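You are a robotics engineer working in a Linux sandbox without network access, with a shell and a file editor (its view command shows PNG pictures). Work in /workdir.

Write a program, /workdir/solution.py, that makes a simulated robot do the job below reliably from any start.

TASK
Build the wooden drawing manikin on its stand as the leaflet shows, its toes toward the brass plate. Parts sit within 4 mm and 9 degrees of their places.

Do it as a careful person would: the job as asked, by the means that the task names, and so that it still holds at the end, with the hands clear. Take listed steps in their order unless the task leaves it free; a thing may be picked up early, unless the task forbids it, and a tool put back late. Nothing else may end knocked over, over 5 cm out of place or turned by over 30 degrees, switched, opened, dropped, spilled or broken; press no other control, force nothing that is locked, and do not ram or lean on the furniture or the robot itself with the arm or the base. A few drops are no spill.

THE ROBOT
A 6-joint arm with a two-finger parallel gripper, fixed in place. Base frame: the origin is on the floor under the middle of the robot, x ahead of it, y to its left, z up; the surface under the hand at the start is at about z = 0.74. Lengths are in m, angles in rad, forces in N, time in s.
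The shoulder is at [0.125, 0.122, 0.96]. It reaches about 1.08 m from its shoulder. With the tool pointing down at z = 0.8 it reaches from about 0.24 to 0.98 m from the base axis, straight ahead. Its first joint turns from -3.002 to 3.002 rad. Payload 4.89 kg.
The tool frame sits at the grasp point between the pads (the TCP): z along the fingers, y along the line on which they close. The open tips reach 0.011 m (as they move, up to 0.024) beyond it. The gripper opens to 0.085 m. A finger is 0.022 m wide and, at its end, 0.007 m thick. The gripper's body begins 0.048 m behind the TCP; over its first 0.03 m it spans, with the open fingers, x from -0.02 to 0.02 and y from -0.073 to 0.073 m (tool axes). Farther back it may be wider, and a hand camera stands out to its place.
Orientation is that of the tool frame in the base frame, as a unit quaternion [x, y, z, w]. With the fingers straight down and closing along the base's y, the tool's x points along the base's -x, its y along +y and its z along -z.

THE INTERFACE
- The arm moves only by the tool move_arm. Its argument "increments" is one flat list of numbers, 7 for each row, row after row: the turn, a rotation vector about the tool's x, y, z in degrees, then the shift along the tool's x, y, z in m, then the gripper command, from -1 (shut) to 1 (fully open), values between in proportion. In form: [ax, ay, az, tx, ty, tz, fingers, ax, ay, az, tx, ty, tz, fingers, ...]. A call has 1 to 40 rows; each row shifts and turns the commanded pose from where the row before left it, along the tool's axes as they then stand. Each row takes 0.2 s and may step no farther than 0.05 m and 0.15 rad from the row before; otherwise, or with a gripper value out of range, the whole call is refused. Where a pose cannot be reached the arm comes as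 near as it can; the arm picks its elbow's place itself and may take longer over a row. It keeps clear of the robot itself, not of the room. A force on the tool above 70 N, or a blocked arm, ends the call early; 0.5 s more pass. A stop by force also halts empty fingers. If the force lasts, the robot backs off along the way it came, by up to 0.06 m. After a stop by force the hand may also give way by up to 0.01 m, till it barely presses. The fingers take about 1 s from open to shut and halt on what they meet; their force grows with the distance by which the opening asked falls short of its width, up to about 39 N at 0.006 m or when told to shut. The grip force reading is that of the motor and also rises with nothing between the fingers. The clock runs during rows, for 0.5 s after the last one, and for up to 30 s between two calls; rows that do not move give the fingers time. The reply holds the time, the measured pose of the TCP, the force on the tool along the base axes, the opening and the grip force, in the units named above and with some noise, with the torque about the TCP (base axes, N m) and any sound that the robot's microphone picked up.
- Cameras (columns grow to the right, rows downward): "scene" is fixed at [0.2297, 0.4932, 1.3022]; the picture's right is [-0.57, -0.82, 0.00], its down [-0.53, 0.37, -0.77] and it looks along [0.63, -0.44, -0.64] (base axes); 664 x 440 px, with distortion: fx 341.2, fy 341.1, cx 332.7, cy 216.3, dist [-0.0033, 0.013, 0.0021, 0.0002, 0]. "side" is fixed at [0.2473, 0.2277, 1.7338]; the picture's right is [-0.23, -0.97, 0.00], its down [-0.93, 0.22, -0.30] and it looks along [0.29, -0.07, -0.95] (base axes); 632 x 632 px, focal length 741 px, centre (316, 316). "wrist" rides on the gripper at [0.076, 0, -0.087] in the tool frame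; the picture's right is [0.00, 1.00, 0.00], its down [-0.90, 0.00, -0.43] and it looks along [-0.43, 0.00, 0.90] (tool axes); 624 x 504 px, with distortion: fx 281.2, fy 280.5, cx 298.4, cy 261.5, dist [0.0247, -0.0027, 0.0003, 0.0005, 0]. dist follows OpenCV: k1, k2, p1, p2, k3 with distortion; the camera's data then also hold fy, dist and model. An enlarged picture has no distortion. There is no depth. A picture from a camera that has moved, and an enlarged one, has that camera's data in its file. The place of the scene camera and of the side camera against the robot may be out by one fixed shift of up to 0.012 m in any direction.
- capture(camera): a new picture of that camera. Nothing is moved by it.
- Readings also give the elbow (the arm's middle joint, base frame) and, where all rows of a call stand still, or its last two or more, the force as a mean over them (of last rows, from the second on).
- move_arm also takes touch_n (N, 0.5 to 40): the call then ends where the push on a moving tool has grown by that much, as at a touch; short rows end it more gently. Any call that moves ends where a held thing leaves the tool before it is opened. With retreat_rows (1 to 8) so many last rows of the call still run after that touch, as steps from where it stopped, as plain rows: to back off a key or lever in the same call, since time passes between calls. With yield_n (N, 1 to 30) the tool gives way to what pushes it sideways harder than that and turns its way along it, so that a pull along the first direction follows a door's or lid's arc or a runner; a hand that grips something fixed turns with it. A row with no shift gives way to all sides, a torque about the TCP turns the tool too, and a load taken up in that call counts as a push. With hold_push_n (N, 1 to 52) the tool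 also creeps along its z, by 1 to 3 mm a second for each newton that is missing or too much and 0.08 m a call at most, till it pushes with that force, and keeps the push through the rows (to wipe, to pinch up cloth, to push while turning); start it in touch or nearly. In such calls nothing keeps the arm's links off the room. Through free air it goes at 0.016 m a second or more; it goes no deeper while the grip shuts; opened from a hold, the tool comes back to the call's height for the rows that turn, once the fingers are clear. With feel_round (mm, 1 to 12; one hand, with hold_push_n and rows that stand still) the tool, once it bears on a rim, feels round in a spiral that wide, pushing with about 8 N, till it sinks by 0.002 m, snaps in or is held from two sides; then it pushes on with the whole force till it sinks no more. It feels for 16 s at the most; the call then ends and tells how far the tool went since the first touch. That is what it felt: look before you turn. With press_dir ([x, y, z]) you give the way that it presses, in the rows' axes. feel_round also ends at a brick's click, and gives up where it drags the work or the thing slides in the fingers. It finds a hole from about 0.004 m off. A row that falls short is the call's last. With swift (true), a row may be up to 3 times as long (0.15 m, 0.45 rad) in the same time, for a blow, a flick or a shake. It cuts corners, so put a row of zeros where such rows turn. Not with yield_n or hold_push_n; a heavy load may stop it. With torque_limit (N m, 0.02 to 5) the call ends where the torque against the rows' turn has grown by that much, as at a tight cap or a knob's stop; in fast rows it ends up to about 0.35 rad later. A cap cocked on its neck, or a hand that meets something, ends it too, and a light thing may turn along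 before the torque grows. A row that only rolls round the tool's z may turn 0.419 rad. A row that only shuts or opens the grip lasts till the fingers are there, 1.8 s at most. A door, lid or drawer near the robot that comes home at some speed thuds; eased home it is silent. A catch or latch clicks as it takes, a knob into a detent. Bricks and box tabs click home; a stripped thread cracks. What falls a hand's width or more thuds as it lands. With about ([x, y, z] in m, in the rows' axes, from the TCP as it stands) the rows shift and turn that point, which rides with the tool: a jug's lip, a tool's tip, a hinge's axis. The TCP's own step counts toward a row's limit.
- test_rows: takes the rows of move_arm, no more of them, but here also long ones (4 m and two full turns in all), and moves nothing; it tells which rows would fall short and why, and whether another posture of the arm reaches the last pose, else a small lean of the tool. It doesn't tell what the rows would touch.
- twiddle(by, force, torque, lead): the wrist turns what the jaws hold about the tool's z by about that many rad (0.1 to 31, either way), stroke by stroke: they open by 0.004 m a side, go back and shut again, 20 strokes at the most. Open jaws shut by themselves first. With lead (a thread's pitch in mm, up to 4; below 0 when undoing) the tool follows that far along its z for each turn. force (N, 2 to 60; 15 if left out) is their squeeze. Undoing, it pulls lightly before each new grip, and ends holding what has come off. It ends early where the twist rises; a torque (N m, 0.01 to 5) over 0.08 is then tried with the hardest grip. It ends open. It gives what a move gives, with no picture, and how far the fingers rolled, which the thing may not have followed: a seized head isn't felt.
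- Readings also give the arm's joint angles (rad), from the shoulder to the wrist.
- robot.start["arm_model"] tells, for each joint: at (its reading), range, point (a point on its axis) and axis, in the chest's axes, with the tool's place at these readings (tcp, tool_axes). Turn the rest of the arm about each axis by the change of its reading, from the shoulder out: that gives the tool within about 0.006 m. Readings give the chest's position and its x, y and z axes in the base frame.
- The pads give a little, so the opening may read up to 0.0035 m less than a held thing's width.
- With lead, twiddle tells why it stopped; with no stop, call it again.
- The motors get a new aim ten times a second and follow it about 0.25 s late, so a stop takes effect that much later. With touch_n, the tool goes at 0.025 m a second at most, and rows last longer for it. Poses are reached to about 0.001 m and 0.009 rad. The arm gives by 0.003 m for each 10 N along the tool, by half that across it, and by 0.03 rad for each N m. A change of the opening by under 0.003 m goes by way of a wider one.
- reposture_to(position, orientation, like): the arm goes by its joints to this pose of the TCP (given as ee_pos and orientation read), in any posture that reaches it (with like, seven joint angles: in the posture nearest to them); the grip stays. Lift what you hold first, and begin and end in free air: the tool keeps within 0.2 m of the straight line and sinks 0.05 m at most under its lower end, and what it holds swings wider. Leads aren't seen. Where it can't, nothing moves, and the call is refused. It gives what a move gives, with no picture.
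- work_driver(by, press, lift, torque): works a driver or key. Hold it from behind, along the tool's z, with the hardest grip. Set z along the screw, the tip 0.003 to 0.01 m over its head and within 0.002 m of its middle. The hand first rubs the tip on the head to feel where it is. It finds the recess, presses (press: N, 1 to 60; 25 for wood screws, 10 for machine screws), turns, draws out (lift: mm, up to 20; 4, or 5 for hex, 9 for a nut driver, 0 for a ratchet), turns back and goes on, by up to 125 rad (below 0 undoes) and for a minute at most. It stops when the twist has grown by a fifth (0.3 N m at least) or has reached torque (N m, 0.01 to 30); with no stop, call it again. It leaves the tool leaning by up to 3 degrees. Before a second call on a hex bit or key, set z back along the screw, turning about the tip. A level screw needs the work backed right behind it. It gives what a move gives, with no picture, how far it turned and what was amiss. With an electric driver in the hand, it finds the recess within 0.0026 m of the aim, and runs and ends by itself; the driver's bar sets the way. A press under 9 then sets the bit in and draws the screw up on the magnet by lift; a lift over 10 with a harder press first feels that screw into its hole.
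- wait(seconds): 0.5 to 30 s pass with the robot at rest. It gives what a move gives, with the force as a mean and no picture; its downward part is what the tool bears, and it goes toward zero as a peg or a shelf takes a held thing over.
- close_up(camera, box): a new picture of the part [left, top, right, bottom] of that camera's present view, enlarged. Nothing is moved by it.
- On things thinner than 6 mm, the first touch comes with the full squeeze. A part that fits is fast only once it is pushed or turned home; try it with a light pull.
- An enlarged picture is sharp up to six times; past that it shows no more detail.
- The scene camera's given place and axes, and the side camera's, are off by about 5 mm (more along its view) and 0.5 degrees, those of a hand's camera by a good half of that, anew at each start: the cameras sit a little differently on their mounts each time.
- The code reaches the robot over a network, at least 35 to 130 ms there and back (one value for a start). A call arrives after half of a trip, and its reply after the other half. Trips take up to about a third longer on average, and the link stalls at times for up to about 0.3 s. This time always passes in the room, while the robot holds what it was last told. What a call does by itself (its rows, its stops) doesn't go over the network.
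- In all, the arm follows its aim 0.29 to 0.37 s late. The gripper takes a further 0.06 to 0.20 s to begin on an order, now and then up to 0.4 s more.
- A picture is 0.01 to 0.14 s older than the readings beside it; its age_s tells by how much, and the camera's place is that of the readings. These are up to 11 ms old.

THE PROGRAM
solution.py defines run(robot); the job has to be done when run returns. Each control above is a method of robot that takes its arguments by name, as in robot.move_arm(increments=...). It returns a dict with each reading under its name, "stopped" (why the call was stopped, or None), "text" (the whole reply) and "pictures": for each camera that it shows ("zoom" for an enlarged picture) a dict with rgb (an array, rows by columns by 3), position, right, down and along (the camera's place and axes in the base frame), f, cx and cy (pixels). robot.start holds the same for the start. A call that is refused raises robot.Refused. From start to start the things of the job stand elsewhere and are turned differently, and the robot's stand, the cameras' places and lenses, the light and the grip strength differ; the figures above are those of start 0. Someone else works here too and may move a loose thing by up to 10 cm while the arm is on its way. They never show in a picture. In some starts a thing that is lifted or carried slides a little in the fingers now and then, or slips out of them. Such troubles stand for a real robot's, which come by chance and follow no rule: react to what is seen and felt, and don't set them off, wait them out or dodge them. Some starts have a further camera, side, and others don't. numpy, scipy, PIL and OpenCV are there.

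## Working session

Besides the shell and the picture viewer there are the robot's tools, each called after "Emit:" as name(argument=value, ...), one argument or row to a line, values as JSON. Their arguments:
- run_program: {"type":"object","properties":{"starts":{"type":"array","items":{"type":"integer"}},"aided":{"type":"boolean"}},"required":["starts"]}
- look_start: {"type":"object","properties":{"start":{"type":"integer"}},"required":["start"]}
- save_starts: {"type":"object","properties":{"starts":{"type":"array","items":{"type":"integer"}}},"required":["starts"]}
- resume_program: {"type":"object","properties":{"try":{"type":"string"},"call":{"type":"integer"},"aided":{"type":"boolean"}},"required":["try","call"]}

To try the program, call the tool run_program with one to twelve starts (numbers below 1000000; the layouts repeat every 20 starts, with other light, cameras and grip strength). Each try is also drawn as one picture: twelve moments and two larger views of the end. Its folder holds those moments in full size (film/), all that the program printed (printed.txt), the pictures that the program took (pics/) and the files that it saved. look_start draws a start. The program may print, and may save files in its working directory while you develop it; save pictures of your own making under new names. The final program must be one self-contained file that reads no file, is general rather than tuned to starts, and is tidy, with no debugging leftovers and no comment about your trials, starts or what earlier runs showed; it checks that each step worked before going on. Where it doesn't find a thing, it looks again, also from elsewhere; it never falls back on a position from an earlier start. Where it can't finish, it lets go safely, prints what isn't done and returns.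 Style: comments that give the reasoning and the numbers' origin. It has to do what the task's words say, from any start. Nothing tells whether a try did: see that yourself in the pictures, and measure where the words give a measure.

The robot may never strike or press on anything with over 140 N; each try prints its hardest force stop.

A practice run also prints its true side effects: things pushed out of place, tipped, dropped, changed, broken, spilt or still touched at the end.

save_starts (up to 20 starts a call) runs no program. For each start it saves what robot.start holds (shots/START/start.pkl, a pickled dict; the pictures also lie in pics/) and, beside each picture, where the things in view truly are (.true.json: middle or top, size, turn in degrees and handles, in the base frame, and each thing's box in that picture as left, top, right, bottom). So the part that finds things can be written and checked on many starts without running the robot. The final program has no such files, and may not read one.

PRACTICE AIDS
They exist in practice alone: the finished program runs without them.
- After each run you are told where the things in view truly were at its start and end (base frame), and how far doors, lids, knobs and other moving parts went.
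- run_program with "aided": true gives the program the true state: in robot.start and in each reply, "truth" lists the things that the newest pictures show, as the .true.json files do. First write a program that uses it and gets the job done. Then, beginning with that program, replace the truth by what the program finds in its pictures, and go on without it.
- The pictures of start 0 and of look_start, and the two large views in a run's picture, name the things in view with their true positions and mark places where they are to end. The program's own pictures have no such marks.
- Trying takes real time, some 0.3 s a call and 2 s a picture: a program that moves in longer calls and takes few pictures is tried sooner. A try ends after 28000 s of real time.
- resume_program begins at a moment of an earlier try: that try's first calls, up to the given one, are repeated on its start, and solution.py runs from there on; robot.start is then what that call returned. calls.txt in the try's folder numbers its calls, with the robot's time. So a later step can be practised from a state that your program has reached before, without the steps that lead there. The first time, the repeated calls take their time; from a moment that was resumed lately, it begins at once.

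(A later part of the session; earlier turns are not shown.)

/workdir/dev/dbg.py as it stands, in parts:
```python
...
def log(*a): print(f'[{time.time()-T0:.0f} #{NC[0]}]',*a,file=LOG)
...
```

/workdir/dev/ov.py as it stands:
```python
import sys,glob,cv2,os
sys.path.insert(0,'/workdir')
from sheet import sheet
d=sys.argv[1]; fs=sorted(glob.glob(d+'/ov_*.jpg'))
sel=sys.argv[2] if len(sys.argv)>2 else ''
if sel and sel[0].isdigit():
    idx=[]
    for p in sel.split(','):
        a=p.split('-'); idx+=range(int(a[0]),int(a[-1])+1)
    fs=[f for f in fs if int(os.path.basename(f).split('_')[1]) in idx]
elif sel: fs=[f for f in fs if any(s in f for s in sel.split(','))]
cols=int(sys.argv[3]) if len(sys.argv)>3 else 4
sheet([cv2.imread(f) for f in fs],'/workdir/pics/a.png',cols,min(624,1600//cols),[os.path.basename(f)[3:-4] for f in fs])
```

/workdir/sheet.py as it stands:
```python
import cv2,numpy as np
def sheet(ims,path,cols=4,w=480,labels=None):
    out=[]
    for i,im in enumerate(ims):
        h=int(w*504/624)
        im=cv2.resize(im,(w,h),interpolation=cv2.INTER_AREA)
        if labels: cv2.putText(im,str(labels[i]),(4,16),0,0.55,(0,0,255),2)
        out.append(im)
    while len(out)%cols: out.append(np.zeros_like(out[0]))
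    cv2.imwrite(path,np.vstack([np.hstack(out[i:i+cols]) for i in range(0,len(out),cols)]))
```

```bash
cd /workdir; cat > dev/lg.sh <<'E'
#!/bin/bash
# usage: lg.sh RUN [from-line-regex] ; coarse log
grep -v "^\[[0-9]* #[0-9]*\]        " $1/log.txt | sed -n "/${2:-.}/,\$p" | sed 's/  */ /g; s/\[ /[/g' | cut -c1-${3:-170}
E
chmod +x dev/lg.sh; dev/lg.sh runs/012_start13 | grep -v "fit[0-9]* identify"
```

```text
[32 #17] scene stand [470.4 -448.07 856.5 ] 57 leaflet [517.6 -774.2] -134 rack [702.02 -261.55 746. ] cast [0.98 1.02 1.01]
[61 #32] fit1 calibrate stand [-0.1 -0.68 -0.16 0. 0. 0.68] match 0.83 3782 [0.86 -0.96 2.83 -0.03 -0.2 0.05]
[61 #32] stand [471.63 -450.77 856.34] 57.7 table 739.84
[61 #32] scan [702. -262.] 0 missing 14
[68 #35] fit2 scan rack [0.03 0.23 0. 0. 0. 0.06] match 1.00 242
[81 #45] identify [616. -528.] -> chest [617.1 -527.3 773.4] 133 lean 0
[86 #47] identify [709. -332.] -> thigh [706.8 -326.9 786.8] 11 lean 0
[94 #49] identify [743. -279.] -> thigh [738.8 -276.1 786.8] 7 lean 0
[102 #51] identify [777. -225.] -> shin [770.8 -225. 785.8] 14 lean 0
[109 #53] identify [646. -294.] -> shin [647.6 -289.5 785.8] 6 lean 0
[113 #55] identify [680. -240.] -> forearm [679.4 -238.6 784.3] 58 lean 0
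[116 #57] identify [713. -186.] -> forearm [711.5 -187.7 784.3] 58 lean 0
[116 #57] identify [1017. -222.] -> none
[116 #57] scan [414. -423.] 0 missing 7
[131 #68] identify [344. -669.] -> head [344.1 -670.8 759.8] 13 lean 0
[135 #70] identify [304. -558.] -> pelvis [302.4 -562.6 753.9] 34 lean 0
[140 #72] identify [368. -311.] -> upper arm [365.2 -308.3 752.1] -165 lean 0
[146 #74] identify [184. -448.] -> upper arm [175.3 -450.8 752.1] -139 lean 0
[151 #76] identify [479. -211.] -> foot [484.5 -204.5 749.8] -133 lean 0
[158 #78] identify [421. -258.] -> waist ball [423.2 -252.8 748.9] 52 lean 0
[158 #78] scan [228. -619.] 0 missing 1
[165 #82] identify [124. -599.] -> none
[165 #82] scan [154. -493.] 0 missing 1
[170 #86] identify [235. -321.] -> none
[170 #86] scan [347. -291.] 0 missing 1
[174 #89] FORGET waist ball [423. -253. 749.]
[174 #89] FORGET foot [484. -204. 750.]
[177 #92] identify [413. -252.] -> none
[182 #94] identify [243. -309.] -> foot [240.4 -312. 749.9] 17 lean 0
[187 #96] identify [483. -215.] -> foot [484.5 -203.9 749.9] -132 lean 0
[187 #96] scan [533. -95.] 0 missing 1
[198 #102] identify [425. -246.] -> waist ball [423.3 -252.7 748.8] 51 lean 0
[198 #102] ===== foot
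[199 #102] pick foot [240. -312. 750.] lean 0 grip cost 13 w 46.7 pitch 30 site in tool [6.9 2.31 17.95]
[205 #105] fit19 pick foot [0.98 -0.01 -0.02 0. 0. -0.85] match 0.78 301
[213 #109] fit20 check_load foot [-1.56 0.07 -0.66 0.04 1.89 0.48] match 0.97 194 of [0.97 0.96 0.96 0.96 0.97 0.96 0.97]
[213 #109] GRIP CHANGED [2.68 0.09 -0.72 0.01 1.91 0.43] gap 47.0
[231 #112] fit21 check_load foot [-1.74 -0.04 0.41 0.03 -0.84 -0.26] match 0.99 200 of [0.99 0.99 0.99 0.99 0.99 0.99 0.99]
[231 #112] GRIP CHANGED [-1.43 -0.03 0.45 0.02 -0.84 -0.26] gap 47.0
[234 #113] fit22 stand_has_moved stand [1.19 2.03 -0.01 0. 0. -1.35] match 0.71 219
[277 #127] insert -> True calls 14 [2.08 0.48 0.01]
[282 #130] fit23 check_seat foot [0.37 0.21 -0.27 -0.19 2.11 -0.02] match 0.93 240
[282 #130] ===== foot
[282 #130] pick foot [485. -204. 750.] lean 0 grip cost 13 w 46.7 pitch 30 site in tool [6.9 -2.31 17.95]
[290 #133] fit24 pick foot [0.48 0.41 -0.03 0. 0. 0.15] match 0.94 300
[299 #137] fit25 check_load foot [2.34 -0.23 4.2 -0.27 2.5 -1.77] match 0.83 200 of [0.83 0.82 0.83 0.83 0.82 0.83 0.83]
[299 #137] GRIP CHANGED [-0.96 0.2 -0.54 0.26 -2.51 -1.74] gap 46.8
[322 #140] fit26 check_load foot [-0.97 0.02 0.01 -0.07 -1.41 1.53] match 0.95 168 of [0.95 0.95 0.95 0.95 0.95 0.95 0.94]
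[322 #140] GRIP CHANGED [0.2 0.04 -0.01 0.02 1.42 1.52] gap 46.8
[324 #141] fit27 stand_has_moved stand [-0.86 -1.03 0.01 0. 0. 0.23] match 0.81 240
[361 #158] insert -> True calls 17 [-1.56 0.25 -0.26]
[365 #161] fit28 check_seat foot [-0.59 0.22 0.2 -0.54 0.27 0.26] match 0.89 196
[365 #161] ===== shin
[374 #161] pick shin [648. -289. 786.] lean 0 grip cost 13 w 19.6 pitch 30 site in tool [5.67 -0. 15.82]
[386 #164] fit29 pick shin [0.4 -0.17 -0. 0. 0. 1.12] match 0.92 191
[394 #168] fit30 check_load shin [-4.08 -0.05 0.17 0.47 1.49 0.17] match 0.93 91 of [0.93 0.92 0.67 0.93 0.93 0.68 0.93]
[409 #171] fit31 check_load shin [5.92 -0.03 -0.4 -0.26 1.44 0.13] match 1.00 80 of [0.96 1. 0.96 0.98 0.98 0.52 0.96]
[409 #171] GRIP CHANGED [0.1 -0.2 -0.33 -1.32 1.81 0.35] gap 19.1
[411 #172] fit32 stand_has_moved stand [1.01 1.54 -0.01 0. 0. -0.89] match 0.78 222
[426 #180] insert -> True calls 8 [0.85 0.09 -0.37]
[429 #183] fit33 check_seat shin [-0.31 0.29 -0.2 -0.23 0.69 0.93] match 0.98 127
[429 #183] ===== shin
[433 #183] pick shin [771. -225. 786.] lean 0 grip cost 13 w 19.6 pitch 30 site in tool [5.67 -0. 15.82]
[445 #187] fit34 pick shin [-0.39 -0.73 0. 0. 0. 0.52] match 0.94 156
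[451 #191] fit35 check_load shin [-5.1 -0.05 0.78 0.49 -0.02 -0.19] match 0.93 88 of [0.92 0.91 0.68 0.92 0.93 0.92 0.92]
[466 #194] fit36 check_load shin [1.9 -0.08 -0.53 0.07 2.97 0.08] match 0.84 81 of [0.84 0.83 0.57 0.83 0.83 0.6 0.75]
[466 #194] GRIP CHANGED [0.16 0.13 -0.3 1.43 -2.61 0.08] gap 18.7
[468 #195] fit37 stand_has_moved stand [-0.88 -1.19 -0.01 0. 0. 0.63] match 0.84 219
[475 #197] insert -> True calls 2 [-0.54 0.34 -0.42]
[480 #200] fit38 check_seat shin [-0.19 0.27 0.18 0.35 -0.52 0.88] match 0.94 128
[480 #200] ===== thigh
[488 #200] pick thigh [707. -327. 787.] lean 0 grip cost 13 w 24.7 pitch 30 site in tool [2. 0. 9.47]
[503 #204] fit39 pick thigh [-0.28 0.97 -0.01 0. 0. -1.6 ] match 0.94 250
[512 #208] fit40 check_load thigh [0.37 -0.19 0.24 -0.06 -13.56 0.3 ] match 0.64 90 of [0.51 0.38 0.58 0.52 0.51 0.6 0.64]
[529 #211] fit41 check_load thigh [-5.31 0.15 -0.03 -0. -0.69 0.28] match 0.67 97 of [0.65 0.65 0.66 0.65 0.67 0.49 0.65]
[532 #212] fit42 stand_has_moved stand [0.25 0.71 -0. 0. 0. -0.78] match 0.85 227
[538 #214] insert -> True calls 2 [0.48 0.57 0.09]
[543 #217] fit43 check_seat thigh [-0.53 0.33 0.17 -0.23 0.06 -0.56] match 0.93 223
[543 #217] ===== thigh
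[547 #217] pick thigh [739. -276. 787.] lean 0 grip cost 13 w 24.7 pitch 30 site in tool [2. -0. 9.47]
[561 #221] fit44 pick thigh [-0.89 0.05 -0. 0. 0. -3.54] match 0.86 250
[569 #225] fit45 check_load thigh [-3.7 -0.17 0.65 -0.86 4.41 0.25] match 0.67 82 of [0.65 0.64 0.36 0.65 0.67 0.61 0.65]
[569 #225] GRIP CHANGED [0.61 1.11 0.61 2.87 -3.27 0.61] gap 23.2
[581 #228] fit46 check_load thigh [-2. -0.15 4.89 0.29 -5.65 0.29] match 0.71 91 of [0.52 0.54 0.71 0.47 0.56 0.54 0.57]
[581 #228] GRIP CHANGED [-1.34 -0.79 -0.15 -3.04 4.78 0.2 ] gap 23.2
[583 #229] fit47 stand_has_moved stand [-0.89 -0.78 -0.01 0. 0. 0.36] match 0.94 241
[590 #231] insert -> True calls 2 [-0.99 0.66 0.38]
[596 #234] fit48 check_seat thigh [-0.17 0.26 -0.09 0.09 -0.24 0.12] match 0.98 221
[596 #234] ===== pelvis
[597 #234] pick pelvis [302. -563. 754.] lean 0 grip cost 13 w 32.2 pitch 30 site in tool [4.71 -0. 14.16]
[607 #237] fit49 pick pelvis [-0.16 0.07 0. 0. 0. -0.16] match 0.89 253
[616 #241] fit50 check_load pelvis [2.8 -0.15 -0.58 -0.45 -14.23 0.44] match 0.84 159 of [0.82 0.83 0.82 0.82 0.83 0.82 0.84]
[616 #241] GRIP CHANGED [2.95 -0.35 -0.6 -0.54 -0.31 0.42] gap 32.0
[630 #244] fit51 check_load pelvis [-4.85 0.16 -0.1 1.23 0.03 -0.39] match 0.78 155 of [0.78 0.78 0.78 0.77 0.78 0.73 0.78]
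[631 #245] fit52 stand_has_moved stand [-0.45 0.12 0. 0. 0. -0.19] match 0.91 237
[695 #262] insert -> True calls 17 [2.28 0.3 -0.07]
[700 #265] fit53 check_seat pelvis [0.13 0.47 0.03 0. 2.59 -1.11] match 0.86 203
[700 #265] ===== waist ball
[701 #265] pick waist ball [423. -253. 749.] lean 0 grip cost 2 w 26.4 pitch 10 site in tool [-2.19 -0. 18.41]
[708 #268] fit54 pick waist ball [-0.15 0.26 0.01 0. 0. 1.6 ] match 0.99 190
[718 #272] fit55 check_load waist ball [0.5 -0.04 2.26 0.33 -21.83 1.22] match 0.74 215 of [0.73 0.74 0.73 0.73 0.68 0.7 0.69 0.71 0.69]
[718 #272] GRIP CHANGED [3.16 0.04 1.3 0.31 -21.86 1.1 ] gap 26.6
[730 #275] fit56 check_load waist ball [2.71 -0.02 -2.23 -0.47 36.01 -0.79] match 0.99 160 of [0.99 0.54 0.98 0.99 0.98 0.99 0.99 0.99 0.92]
[730 #275] GRIP CHANGED [-3.47 -0.01 0.92 -0.15 22.05 -0.85] gap 26.6
[733 #276] fit57 stand_has_moved stand [-0.48 0.36 0. 0. 0. -0.16] match 1.00 63
[739 #278] fit58 check_load waist ball [0.23 -0.03 -0.43 0.14 0.23 0. ] match 0.95 195 of [0.95 0.95 0.94 0.95 0.95 0.95 0.95 0.95 0.95]
[741 #279] fit59 stand_has_moved stand [-0.78 -0.41 0. 0. 0. 0.24] match 0.95 135
[759 #281] insert -> True calls 2 [0.04 0.39 0.62]
[765 #284] fit60 check_seat waist ball [-0.07 0.6 1.47 1.18 -0.5 0.4 ] match 0.90 71
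[765 #284] ===== chest
[765 #284] pick chest [617. -527. 773.] lean 0 grip cost 2 w 33.9 pitch 10 site in tool [-1.29 -0. 13.31]
[770 #287] fit61 pick chest [-0.18 -0.41 0.01 0. 0. 0.04] match 0.97 219
[777 #291] fit62 check_load chest [-0.18 -0.02 0.48 0.31 -0.03 0.1 ] match 1.00 112 of [1. 1. 1. 1. 1. 1. 1.]
[788 #294] fit63 check_load chest [0. -0.04 0.08 -0.53 0.33 -0.02] match 0.96 85 of [0.96 0.95 0.95 0.95 0.96 0.96 0.96]
[790 #295] fit64 stand_has_moved stand [-0.4 -0.1 -0. 0. 0. 0.08] match 0.98 89
[800 #297] insert -> True calls 2 [0.09 -0.01 -0.3 ]
[807 #300] fit65 check_seat chest [0.22 -0.02 -0.16 -0.01 0.12 -0.17] match 0.97 183
[807 #300] fit66 note_turn chest [0.29 -0.02 -0.03 -0. 0.03 -0.17] match 0.97 183
[807 #300] ===== head
[809 #300] pick head [344. -671. 760.] lean 0 grip cost 0 w 28.6 pitch 0 site in tool [-0. -0. 5.01]
[815 #303] fit67 pick head [-0.08 0.07 0. 0. 0. -0.43] match 1.00 175
[823 #307] fit68 check_load head [-5.3 -0.03 0.26 -0.25 -0.14 -0.14] match 0.92 109 of [0.92 0.91 0.91 0.91 0.92 0.92 0.91]
[834 #310] fit69 check_load head [-0.04 -0.01 0.02 0.03 -0.19 -0.13] match 0.98 96 of [0.98 0.98 0.97 0.97 0.96 0.97 0.97]
[836 #311] fit70 stand_has_moved stand [-0.07 -0.14 0. 0. 0. 0.2 ] match 0.93 170
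[848 #313] insert -> True calls 2 [-0.14 -0.13 -0.64]
[854 #316] fit71 check_seat head [-0.03 -0.04 -0.75 -0.42 0.04 -0.28] match 0.96 126
[854 #316] ===== upper arm
[854 #316] pick upper arm [175. -451. 752.] lean 0 grip cost 0 w 15 pitch 0 site in tool [-2.77 -0. 18.25]
[861 #319] fit72 pick upper arm [-0.15 0.22 0.01 0. 0. 0.06] match 0.97 193
[869 #323] fit73 check_load upper arm [-0.41 -0.03 6.5 -0.07 1.33 0.02] match 1.00 81 of [0.99 0.99 1. 0.88 1. 0.99 0.81]
[877 #326] fit74 check_load upper arm [0.64 0.1 -6.47 -0.24 1.58 0.41] match 0.97 40 of [0.88 0.88 0.88 0.67 0.85 0.97 0.85]
[877 #326] GRIP CHANGED [0.16 -0.18 -3.53 -0.12 -3.19 0.29] gap 14.6
[880 #327] fit75 stand_has_moved stand [0.97 1.73 -0. 0. 0. -1.04] match 0.80 89
[891 #329] insert -> True calls 2 [0.09 0.17 -3.13]
[897 #333] fit76 note_turn chest [-0.03 0.07 -0.01 -0.02 0.01 -0.53] match 1.00 10
[897 #333] fit77 check_seat upper arm [0.28 0.28 -0.21 0.04 2.41 0.44] match 0.96 92
[897 #333] fit78 note_turn upper arm [1.01 0.28 -0.05 -0.04 0.32 0.34] match 0.91 96
[897 #333] ===== upper arm
[898 #333] pick upper arm [365. -308. 752.] lean 0 grip cost 0 w 15 pitch 0 site in tool [-2.77 -0. 18.25]
[903 #336] fit79 pick upper arm [-0.34 0.03 0.01 0. 0. -0.12] match 0.99 192
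[910 #340] fit80 check_load upper arm [-0.29 -0.04 6.52 -0.05 0.76 -0.01] match 1.00 77 of [0.99 0.99 1. 0.67 1. 0.99 0.84]
[922 #343] fit81 check_load upper arm [-0.01 -0.04 -0.1 -0.54 0.46 -0.21] match 1.00 41 of [1. 1. 1. 1. 1. 0.95 1. ]
[925 #344] fit82 stand_has_moved stand [-0.62 -0.51 -0. 0. 0. -0.06] match 0.90 91
[937 #346] insert -> True calls 2 [0.58 1.03 -1.53]
[943 #350] fit83 note_turn chest [0.23 0.21 -0.04 0.07 0.05 1.84] match 0.89 18
[943 #350] fit84 check_seat upper arm [0.45 -0.47 0.8 -0.26 1.37 -0.91] match 0.98 85
[943 #350] fit85 note_turn upper arm [0.61 -0.44 0.02 -0.05 0.23 -0.93] match 0.95 83
[943 #350] ===== forearm
[946 #350] pick forearm [711. -188. 784.] lean 0 grip cost 0 w 14.9 pitch 0 site in tool [0. 0. -0.42]
[956 #353] fit86 pick forearm [-0.35 0.56 -0. 0. 0. -0.16] match 0.95 169
[964 #357] fit87 check_load forearm [-1.06 0.06 1.47 -0.93 -1.09 -0.37] match 0.97 65 of [0.97 0.94 0.81 0.92 0.94 0.9 0.92]
[978 #360] fit88 check_load forearm [0. 0. -0. 0. 0. 0.] match 0.00 0 of [0. 0. 0. 0. 0. 0. 0.]
[978 #360] GRIP UNCLEAR [0. 0. 0. 0. 0. 0.] gap 14.3
[978 #360] TROUBLE in step : it is not clear how the forearm lies in the fingers
```

```bash
cd /workdir; python3 dev/ov.py runs/012_start13 20,21,25,26,30,31,40,41,45,46,50,51,55,56,62,63,68,73,74,76,77,83,87,88 6
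```

```text
(no output)
```

View /workdir/pics/a.png

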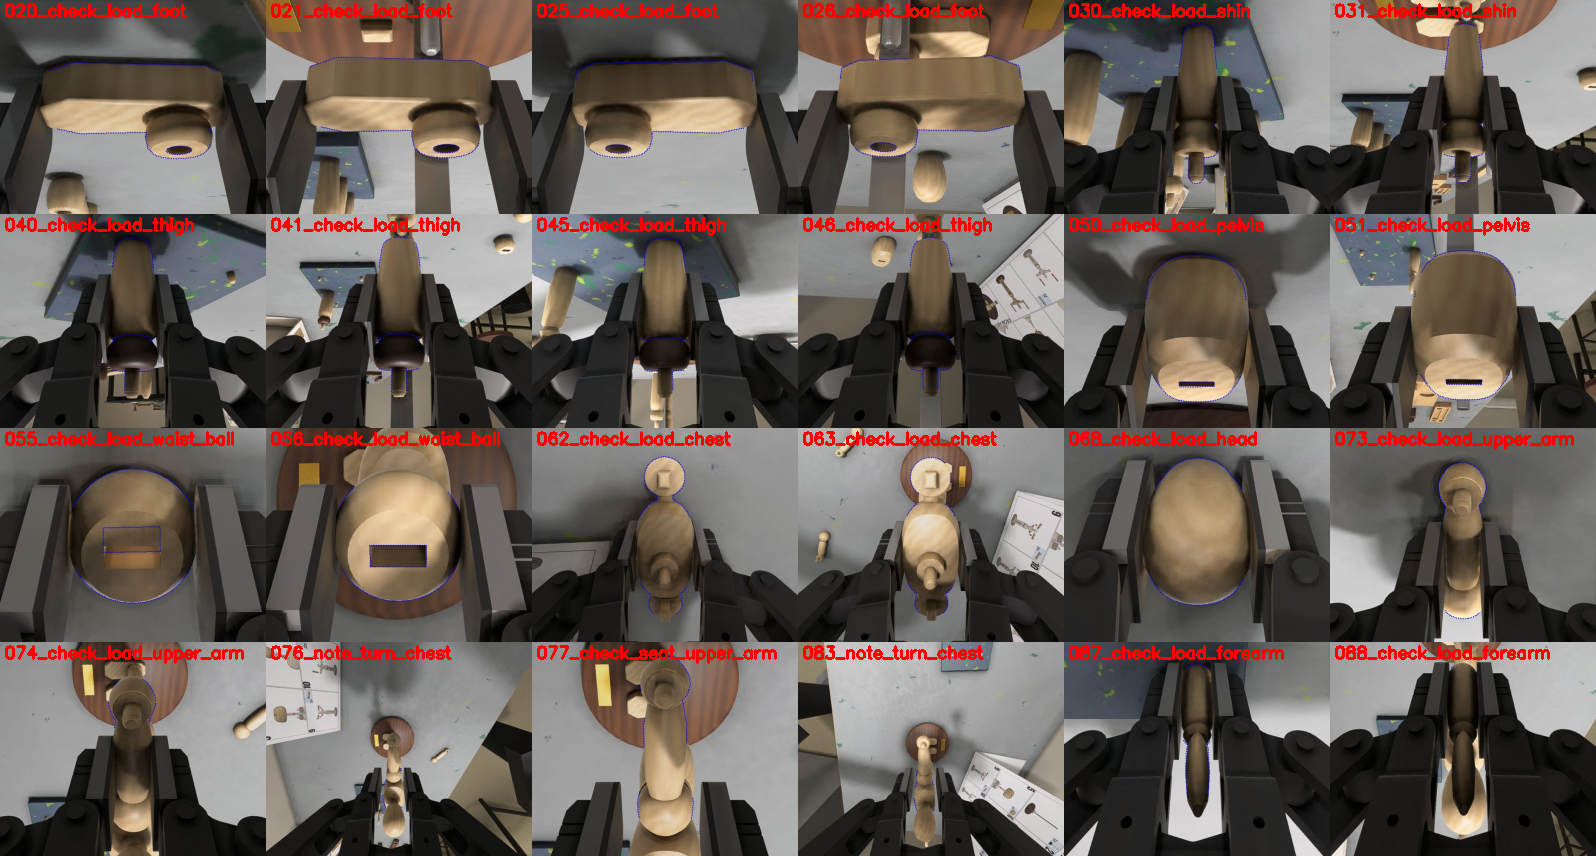

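```bash
cd /workdir; ls -la . src dev runs; wc -l src/*; cat src/a_base.py src/b_kin.py src/c_arm.py
```

```text
.:
total 148
drwxr-xr-x  9 agent agent  4096 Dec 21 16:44 .
drwxr-xr-x 22 root  root   4096 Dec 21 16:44 ..
drwxr-xr-x  2 agent agent  4096 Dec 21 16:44 __pycache__
-rw-r--r--  1 agent agent  1243 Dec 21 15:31 ba0.py
drwxr-xr-x  2 agent agent  4096 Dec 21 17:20 dev
-rw-r--r--  1 agent agent  2365 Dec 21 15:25 lib0.py
drwxr-xr-x  2 agent agent  4096 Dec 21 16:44 pics
drwxr-xr-x 23 agent agent  4096 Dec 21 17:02 runs
-rw-r--r--  1 agent agent   448 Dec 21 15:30 sheet.py
drwxr-xr-x 22 agent agent  4096 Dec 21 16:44 shots
-rw-r--r--  1 agent agent 91675 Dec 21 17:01 solution.py
drwxr-xr-x  2 agent agent  4096 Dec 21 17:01 src
drwxr-xr-x  3 agent agent  4096 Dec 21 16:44 start0
-rw-r--r--  1 agent agent  1485 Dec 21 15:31 t1.py
-rw-r--r--  1 agent agent   367 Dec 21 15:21 tr.py

dev:
total 140
drwxr-xr-x 2 agent agent  4096 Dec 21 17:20 .
drwxr-xr-x 9 agent agent  4096 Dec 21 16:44 ..
-rw-r--r-- 1 agent agent  1632 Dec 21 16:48 collect.py
-rw-r--r-- 1 agent agent  1151 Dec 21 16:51 data.py
-rw-r--r-- 1 agent agent  6547 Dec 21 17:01 dbg.py
-rw-r--r-- 1 agent agent  1105 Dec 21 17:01 env.py
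-rw-r--r-- 1 agent agent    88 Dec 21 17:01 exp1.py
-rw-r--r-- 1 agent agent   575 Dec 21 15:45 kt.py
-rwxr-xr-x 1 agent agent   185 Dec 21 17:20 lg.sh
-rw-r--r-- 1 agent agent 12380 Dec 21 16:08 old_job.py
-rw-r--r-- 1 agent agent   609 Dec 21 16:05 ov.py
-rw-r--r-- 1 agent agent  2191 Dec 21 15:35 parts0.py
-rw-r--r-- 1 agent agent  4986 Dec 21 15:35 parts1.py
-rw-r--r-- 1 agent agent  1185 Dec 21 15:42 plan20.py
-rw-r--r-- 1 agent agent  5605 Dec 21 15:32 shape.py
-rw-r--r-- 1 agent agent  2291 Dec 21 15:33 stand.py
-rw-r--r-- 1 agent agent  1459 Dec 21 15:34 stand2.py
-rw-r--r-- 1 agent agent   880 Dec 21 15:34 stand2_cam.pkl
-rw-r--r-- 1 agent agent   880 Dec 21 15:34 stand2_tool.pkl
-rw-r--r-- 1 agent agent  1018 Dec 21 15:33 stand_cam.pkl
-rw-r--r-- 1 agent agent  1018 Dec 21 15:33 stand_tool.pkl
-rw-r--r-- 1 agent agent   248 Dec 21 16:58 sub.py
-rw-r--r-- 1 agent agent  1158 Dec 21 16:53 t2.py
-rw-r--r-- 1 agent agent  1722 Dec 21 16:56 t3.py
-rw-r--r-- 1 agent agent  2115 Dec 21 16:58 t4.py
-rw-r--r-- 1 agent agent   463 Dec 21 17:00 t5.py
-rw-r--r-- 1 agent agent  1751 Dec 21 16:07 t_fit.py
-rw-r--r-- 1 agent agent  1208 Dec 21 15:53 t_plan.py
-rw-r--r-- 1 agent agent   699 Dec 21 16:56 truthy.py

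runs:
total 92
drwxr-xr-x 23 agent agent 4096 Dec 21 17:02 .
drwxr-xr-x  9 agent agent 4096 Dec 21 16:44 ..
drwxr-xr-x  2 agent agent 4096 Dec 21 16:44 002_start0
drwxr-xr-x  2 agent agent 4096 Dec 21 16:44 003_start0
drwxr-xr-x  2 agent agent 4096 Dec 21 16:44 004_start0
drwxr-xr-x  2 agent agent 4096 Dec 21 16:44 005_start0
drwxr-xr-x  2 agent agent 4096 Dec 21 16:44 006_start0
drwxr-xr-x  2 agent agent 4096 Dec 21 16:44 007_start0
drwxr-xr-x  2 agent agent 4096 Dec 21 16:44 007_start1
drwxr-xr-x  2 agent agent 4096 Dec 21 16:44 007_start2
drwxr-xr-x  2 agent agent 4096 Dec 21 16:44 007_start3
drwxr-xr-x  2 agent agent 4096 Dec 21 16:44 008_start2
drwxr-xr-x  2 agent agent 4096 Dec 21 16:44 009_start0
drwxr-xr-x  2 agent agent 4096 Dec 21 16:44 010_start0
drwxr-xr-x  4 agent agent 4096 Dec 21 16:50 011_start1
drwxr-xr-x  4 agent agent 4096 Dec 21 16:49 011_start10
drwxr-xr-x  4 agent agent 4096 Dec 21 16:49 011_start13
drwxr-xr-x  4 agent agent 4096 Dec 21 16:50 011_start18
drwxr-xr-x  4 agent agent 4096 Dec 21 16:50 011_start4
drwxr-xr-x  4 agent agent 4096 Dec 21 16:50 011_start7
drwxr-xr-x  4 agent agent 4096 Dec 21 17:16 012_start0
drwxr-xr-x  4 agent agent 4096 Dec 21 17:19 012_start13
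drwxr-xr-x  4 agent agent 4096 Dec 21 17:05 012_start4

src:
total 116
drwxr-xr-x 2 agent agent  4096 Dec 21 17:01 .
drwxr-xr-x 9 agent agent  4096 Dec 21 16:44 ..
-rw-r--r-- 1 agent agent  2374 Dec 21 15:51 a_base.py
-rw-r--r-- 1 agent agent  4223 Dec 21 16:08 b_kin.py
-rw-r--r-- 1 agent agent  5314 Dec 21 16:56 c_arm.py
-rw-r--r-- 1 agent agent  9023 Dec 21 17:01 d_shapes.py
-rw-r--r-- 1 agent agent  9418 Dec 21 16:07 e_fit.py
-rw-r--r-- 1 agent agent  9057 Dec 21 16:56 f_plan.py
-rw-r--r-- 1 agent agent 11496 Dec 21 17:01 g_find.py
-rw-r--r-- 1 agent agent 17026 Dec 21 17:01 h_look.py
-rw-r--r-- 1 agent agent 17109 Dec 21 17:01 i_job.py
   92 src/a_base.py
   71 src/b_kin.py
  113 src/c_arm.py
  172 src/d_shapes.py
  166 src/e_fit.py
  176 src/f_plan.py
  212 src/g_find.py
  313 src/h_look.py
  348 src/i_job.py
 1663 total
"""Build the wooden drawing manikin on its stand.

Lengths are in mm and angles in degrees unless a name says otherwise; a pose is a 4 x 4 matrix.
"""
import functools
import itertools

import cv2
import numpy as np
from scipy.spatial import ConvexHull
from scipy.spatial.transform import Rotation


class Trouble(Exception):
    """A step did not work out; the text says which."""


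# ---------------------------------------------------------------- poses

def frame(turn=np.eye(3), place=(0, 0, 0)):
    pose = np.eye(4)
    pose[:3, :3] = turn
    pose[:3, 3] = place
    return pose


def shift(x, y, z):
    return frame(place=(x, y, z))


def twist(v):
    """The pose with shift v[:3] and rotation vector v[3:] (rad)."""
    return frame(cv2.Rodrigues(np.asarray(v[3:6], float))[0], v[:3])


def about(axis, degrees):
    v = np.zeros(6)
    v[3 + "xyz".index(axis)] = np.radians(degrees)
    return twist(v)


def upright(place, yaw):
    return shift(*place) @ about("z", yaw)


def inverse(pose):
    return frame(pose[:3, :3].T, -pose[:3, :3].T @ pose[:3, 3])


def moved(pose, points):
    return np.asarray(points, float) @ pose[:3, :3].T + pose[:3, 3]


def rotvec(pose):
    return Rotation.from_matrix(pose[:3, :3]).as_rotvec()


def yaw_of(pose):
    return np.degrees(np.arctan2(pose[1, 0] - pose[0, 1], pose[0, 0] + pose[1, 1]))


def lean_of(pose):
    return np.degrees(np.arccos(np.clip(pose[2, 2], -1, 1)))


def wrapped(degrees, period=360):
    return (degrees + period / 2) % period - period / 2


def apart(a, b):
    """Distance and angle between two poses."""
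    step = inverse(a) @ b
    return np.linalg.norm(step[:3, 3]), np.degrees(np.linalg.norm(rotvec(step)))


def unit(v):
    return np.asarray(v, float) / np.linalg.norm(v)


def pointing(azimuth, tilt):
    """The tool pointing down, its camera side toward the azimuth, its body leaning that way by tilt."""
    return about("z", azimuth) @ about("y", tilt) @ about("x", 180)


def line(a, b, step, turn=7.0):
    """Poses from a (left out) straight to b, no more than step and turn apart."""
    length, angle = apart(a, b)
    count = int(max(1, np.ceil(length / step - 1e-6), np.ceil(angle / turn - 1e-6)))
    spin = rotvec(inverse(a) @ b)
    return [shift(*(b[:3, 3] - a[:3, 3]) * t) @ a @ twist(np.r_[0, 0, 0, spin * t])
            for t in np.arange(1, count + 1) / count]

# ---------------------------------------------------------------- the arm's kinematics

class Kinematics:
    """Closed-form kinematics of the arm in the elbow-up, wrist-down posture in which it starts."""

    def __init__(self, start):
        model = start["arm_model"]
        point, axis = np.array(model["point"]) * 1000, np.array(model["axis"])
        across, outward, tool = axis[1], -axis[5], axis[6]
        tcp = np.array(model["tcp"]) * 1000
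        self.chest = frame(Rotation.from_matrix(np.array(start["chest axes"]).T).as_matrix(),
                           np.array(start["chest position"]) * 1000) @ shift(*point[0][:2], point[1][2])
        self.upper = np.linalg.norm(np.cross(point[3] - point[1], across))
        self.fore = np.linalg.norm(np.cross(point[4] - point[3], across))
        self.offset = (point[5] - point[0]) @ across
        self.wrist = (point[6] - point[5]) @ outward
        self.hand = (tcp - point[5]) @ tool
        # 0.06 rad inside each joint's range leaves room for the small corrections near a goal.
        self.limits = np.delete(np.array(model["range"]), 2, 0) + [0.06, -0.06]

    def joints(self, pose):
        """The six joint angles (rad) for a pose of the TCP, or None if it is out of reach."""
        pose = inverse(self.chest) @ pose
        x, z = pose[:3, 0], pose[:3, 2]
        centre = pose[:3, 3] - self.hand * z
        radius = np.hypot(centre[0], centre[1])
        if radius < self.offset + 50:
            return None
        q1 = np.arctan2(centre[1], centre[0]) - np.arcsin(self.offset / radius)
        ahead, across = np.array([np.cos(q1), np.sin(q1), 0]), np.array([-np.sin(q1), np.cos(q1), 0])
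        if abs(across @ z) > 0.9:
            return None
        outward = unit(np.cross(z, across))
        wrist = centre - self.wrist * outward
        r, h = wrist @ ahead, wrist[2]
        bend = (r * r + h * h - self.upper ** 2 - self.fore ** 2) / (2 * self.upper * self.fore)
        # An elbow straighter than 0.3 rad is too near the singular, stretched arm.
        if not -1 < bend < np.cos(0.3):
            return None
        q3 = np.arccos(bend)
        q2 = np.arctan2(r, h) - np.arctan2(self.fore * np.sin(q3), self.upper + self.fore * bend)
        q4 = q2 + q3 - np.arctan2(-outward[2], outward @ ahead)
        q = np.array([q1, q2, q3, q4, np.arccos(across @ z), np.arctan2(np.cross(x, outward) @ z, -outward @ x)])
        return q if np.all((q > self.limits[:, 0]) & (q < self.limits[:, 1])) else None

    def chain(self, q):
        """The TCP's pose, and the arm's links as (end, end, radius)."""
        turned = self.chest @ about("z", np.degrees(q[0]))
        upper = turned @ about("y", np.degrees(q[1]))
        fore = upper @ shift(0, 0, self.upper) @ about("y", np.degrees(q[2]))
        wrist = fore @ shift(0, self.offset, self.fore) @ about("y", -np.degrees(q[3]))
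        hand = wrist @ shift(self.wrist, 0, 0) @ about("x", 90 - np.degrees(q[4])) @ pointing(180 - np.degrees(q[5]), 0)
        # The tubes and joint housings of a UR5e: 40 mm in radius from the forearm on, 58 mm before it.
        links = [(upper, (0, self.offset, 0), (0, self.offset, self.upper), 58),
                 (fore, (0, -10, 0), (0, self.offset + 20, 0), 58),
                 (fore, (0, 7, 0), (0, 7, self.fore), 42),
                 (fore, (0, -25, self.fore), (0, self.offset, self.fore), 42),
                 (wrist, (-25, 0, 0), (self.wrist, 0, 0), 42),
                 (hand, (0, 0, -25), (0, 0, 70), 42)]
        return hand @ shift(0, 0, self.hand), [(*moved(pose, [a, b]), radius) for pose, a, b, radius in links]

    def swing(self, a, b, step):
        """Poses from a (left out) to b along a straight line in the joints, which never winds a joint past its end."""
        qa, qb = self.joints(a), self.joints(b)
        if qa is None or qb is None:
            return None
        samples = [self.chain(qa + (qb - qa) * t)[0] for t in np.linspace(0, 1, 7)]
        spans = np.array([apart(p, q) for p, q in zip(samples, samples[1:])]).max(0) * 6
        count = int(max(1, np.ceil(spans[0] / step), np.ceil(spans[1] / 8)))
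        return [self.chain(qa + (qb - qa) * t)[0] for t in np.arange(1, count) / count] + [b]

# ---------------------------------------------------------------- the arm and its camera

OPEN = 85.0


class View:
    """One undistorted picture of the wrist camera, with the tool's pose and opening as it was taken."""

    def __init__(self, picture, tool, gap):
        self.rgb, self.tool, self.gap = picture["rgb"], tool, gap
        self.f = picture["f"]
        self.centre = np.array([picture["cx"], picture["cy"]]) - 0.5   # pixel centres lie on whole numbers
        self.size = np.array(self.rgb.shape[1::-1])

    def without(self, cast):
        """Take a colour cast out."""
        self.rgb = np.clip(self.rgb / cast, 0, 255).round().astype(np.uint8)
        return self

    def pixels(self, points):
        """Where points, given in the camera's frame, lie in the picture."""
        return self.f * points[..., :2] / np.maximum(points[..., 2:], 1.0) + self.centre

    def rays(self, pixels):
        return np.c_[(pixels - self.centre) / self.f, np.ones(len(pixels))]


class Arm:
    """Turns lists of poses into the robot's rows, and keeps track of the pose that is commanded."""

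    # The arm stays within 1 mm and 0.009 rad of its aim, about evenly spread.
    SCATTER = np.diag([0.5 ** 2] * 3 + [0.004 ** 2] * 3)

    def __init__(self, robot):
        self.robot = robot
        self.kin = Kinematics(robot.start)
        self.note(robot.start)
        self.aim, self.aim_doubt, self.opening = self.pose, self.SCATTER, OPEN
        self.lens, self.cast = robot.start["pictures"]["wrist"], np.ones(3)
        axes = np.c_[self.lens["right"], self.lens["down"], self.lens["along"]]
        self.mount = inverse(self.pose) @ frame(Rotation.from_matrix(axes).as_matrix(),
                                                np.array(self.lens["position"]) * 1000)

    def note(self, reply):
        self.pose = frame(Rotation.from_quat(reply["orientation"]).as_matrix(), np.array(reply["ee_pos"]) * 1000)
        self.gap = reply["finger_gap"] * 1000
        self.force = np.array(reply.get("mean force", reply["force"]))

    def send(self, poses, **options):
        """One call of move_arm. Tells how it ended: "done", "touch", or in the robot's own words."""
        rows, before = [], self.aim
        for pose in poses:
            step = inverse(before) @ pose
            rows += [*np.degrees(rotvec(step)), *step[:3, 3] / 1000, self.opening / OPEN * 2 - 1]
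            before = pose
        reply = self.robot.move_arm(increments=[float(v) for v in rows], **options)
        self.note(reply)
        stopped = reply["stopped"] or next((key for key in reply if "out of reach" in key), None)
        if not stopped:
            back = inverse(poses[-1]) @ self.aim
            carry = np.kron(np.eye(2), back[:3, :3])
            carry[:3, 3:] = np.cross(back[:3, 3], back[:3, :3].T).T
            self.aim, self.aim_doubt = poses[-1], carry @ self.aim_doubt @ carry.T + 0.03 * self.SCATTER
            return "done"
        if "as much as was asked" in stopped:
            # After a touch the aim lies on the rows' line, as far along as the tool got.
            way = unit(poses[-1][:3, 3] - self.aim[:3, 3])
            self.aim = shift(*way * (way @ (self.pose[:3, 3] - self.aim[:3, 3]))) @ self.aim
            return "touch"
        self.aim, self.aim_doubt = self.pose, 4 * self.SCATTER
        return stopped

    def follow(self, poses):
        """Go through free air. Two still rows at the end make up for the arm's lag of 0.37 s."""
        poses = list(poses) + [poses[-1]] * 2
        for first in range(0, len(poses), 40):
            ending = self.send(poses[first:first + 40])
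            if ending != "done":
                raise Trouble(f"the arm did not arrive ({ending})")
        # Rows are steps from an aim that no reading gives, so a Kalman filter learns it from the poses reached.
        miss = inverse(self.aim) @ self.pose
        gain = self.aim_doubt @ np.linalg.inv(self.aim_doubt + self.SCATTER)
        self.aim = self.aim @ twist(gain @ np.r_[miss[:3, 3], rotvec(miss)])
        self.aim_doubt = (np.eye(6) - gain) @ self.aim_doubt

    def go(self, goal, step=20):
        self.follow(line(self.aim, goal, step))

    def feel(self, goal, force, step=4):
        """Go straight to goal, unless the push on the tool grows by force (N) first. Tells whether it touched."""
        poses = line(self.aim, goal, step) + [goal] * 2
        for first in range(0, len(poses), 40):
            ending = self.send(poses[first:first + 40], touch_n=force)
            if ending == "touch":
                return True
            if ending != "done":
                raise Trouble(f"the arm did not arrive ({ending})")
        return False

    def rest(self):
        """Stand still for the mean force, which is three times as steady as one reading."""
        self.note(self.robot.wait(seconds=0.5))

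    def fingers(self, opening):
        """A row that only works the fingers lasts till they are there."""
        self.opening = min(opening, OPEN)
        self.send([self.aim])

    def picture(self, box=None):
        height, width = self.lens["rgb"].shape[:2]
        reply = self.robot.close_up(camera="wrist", box=[int(v) for v in box or (0, 0, width, height)])
        return View(reply["pictures"]["zoom"], self.pose, self.gap).without(self.cast)
```

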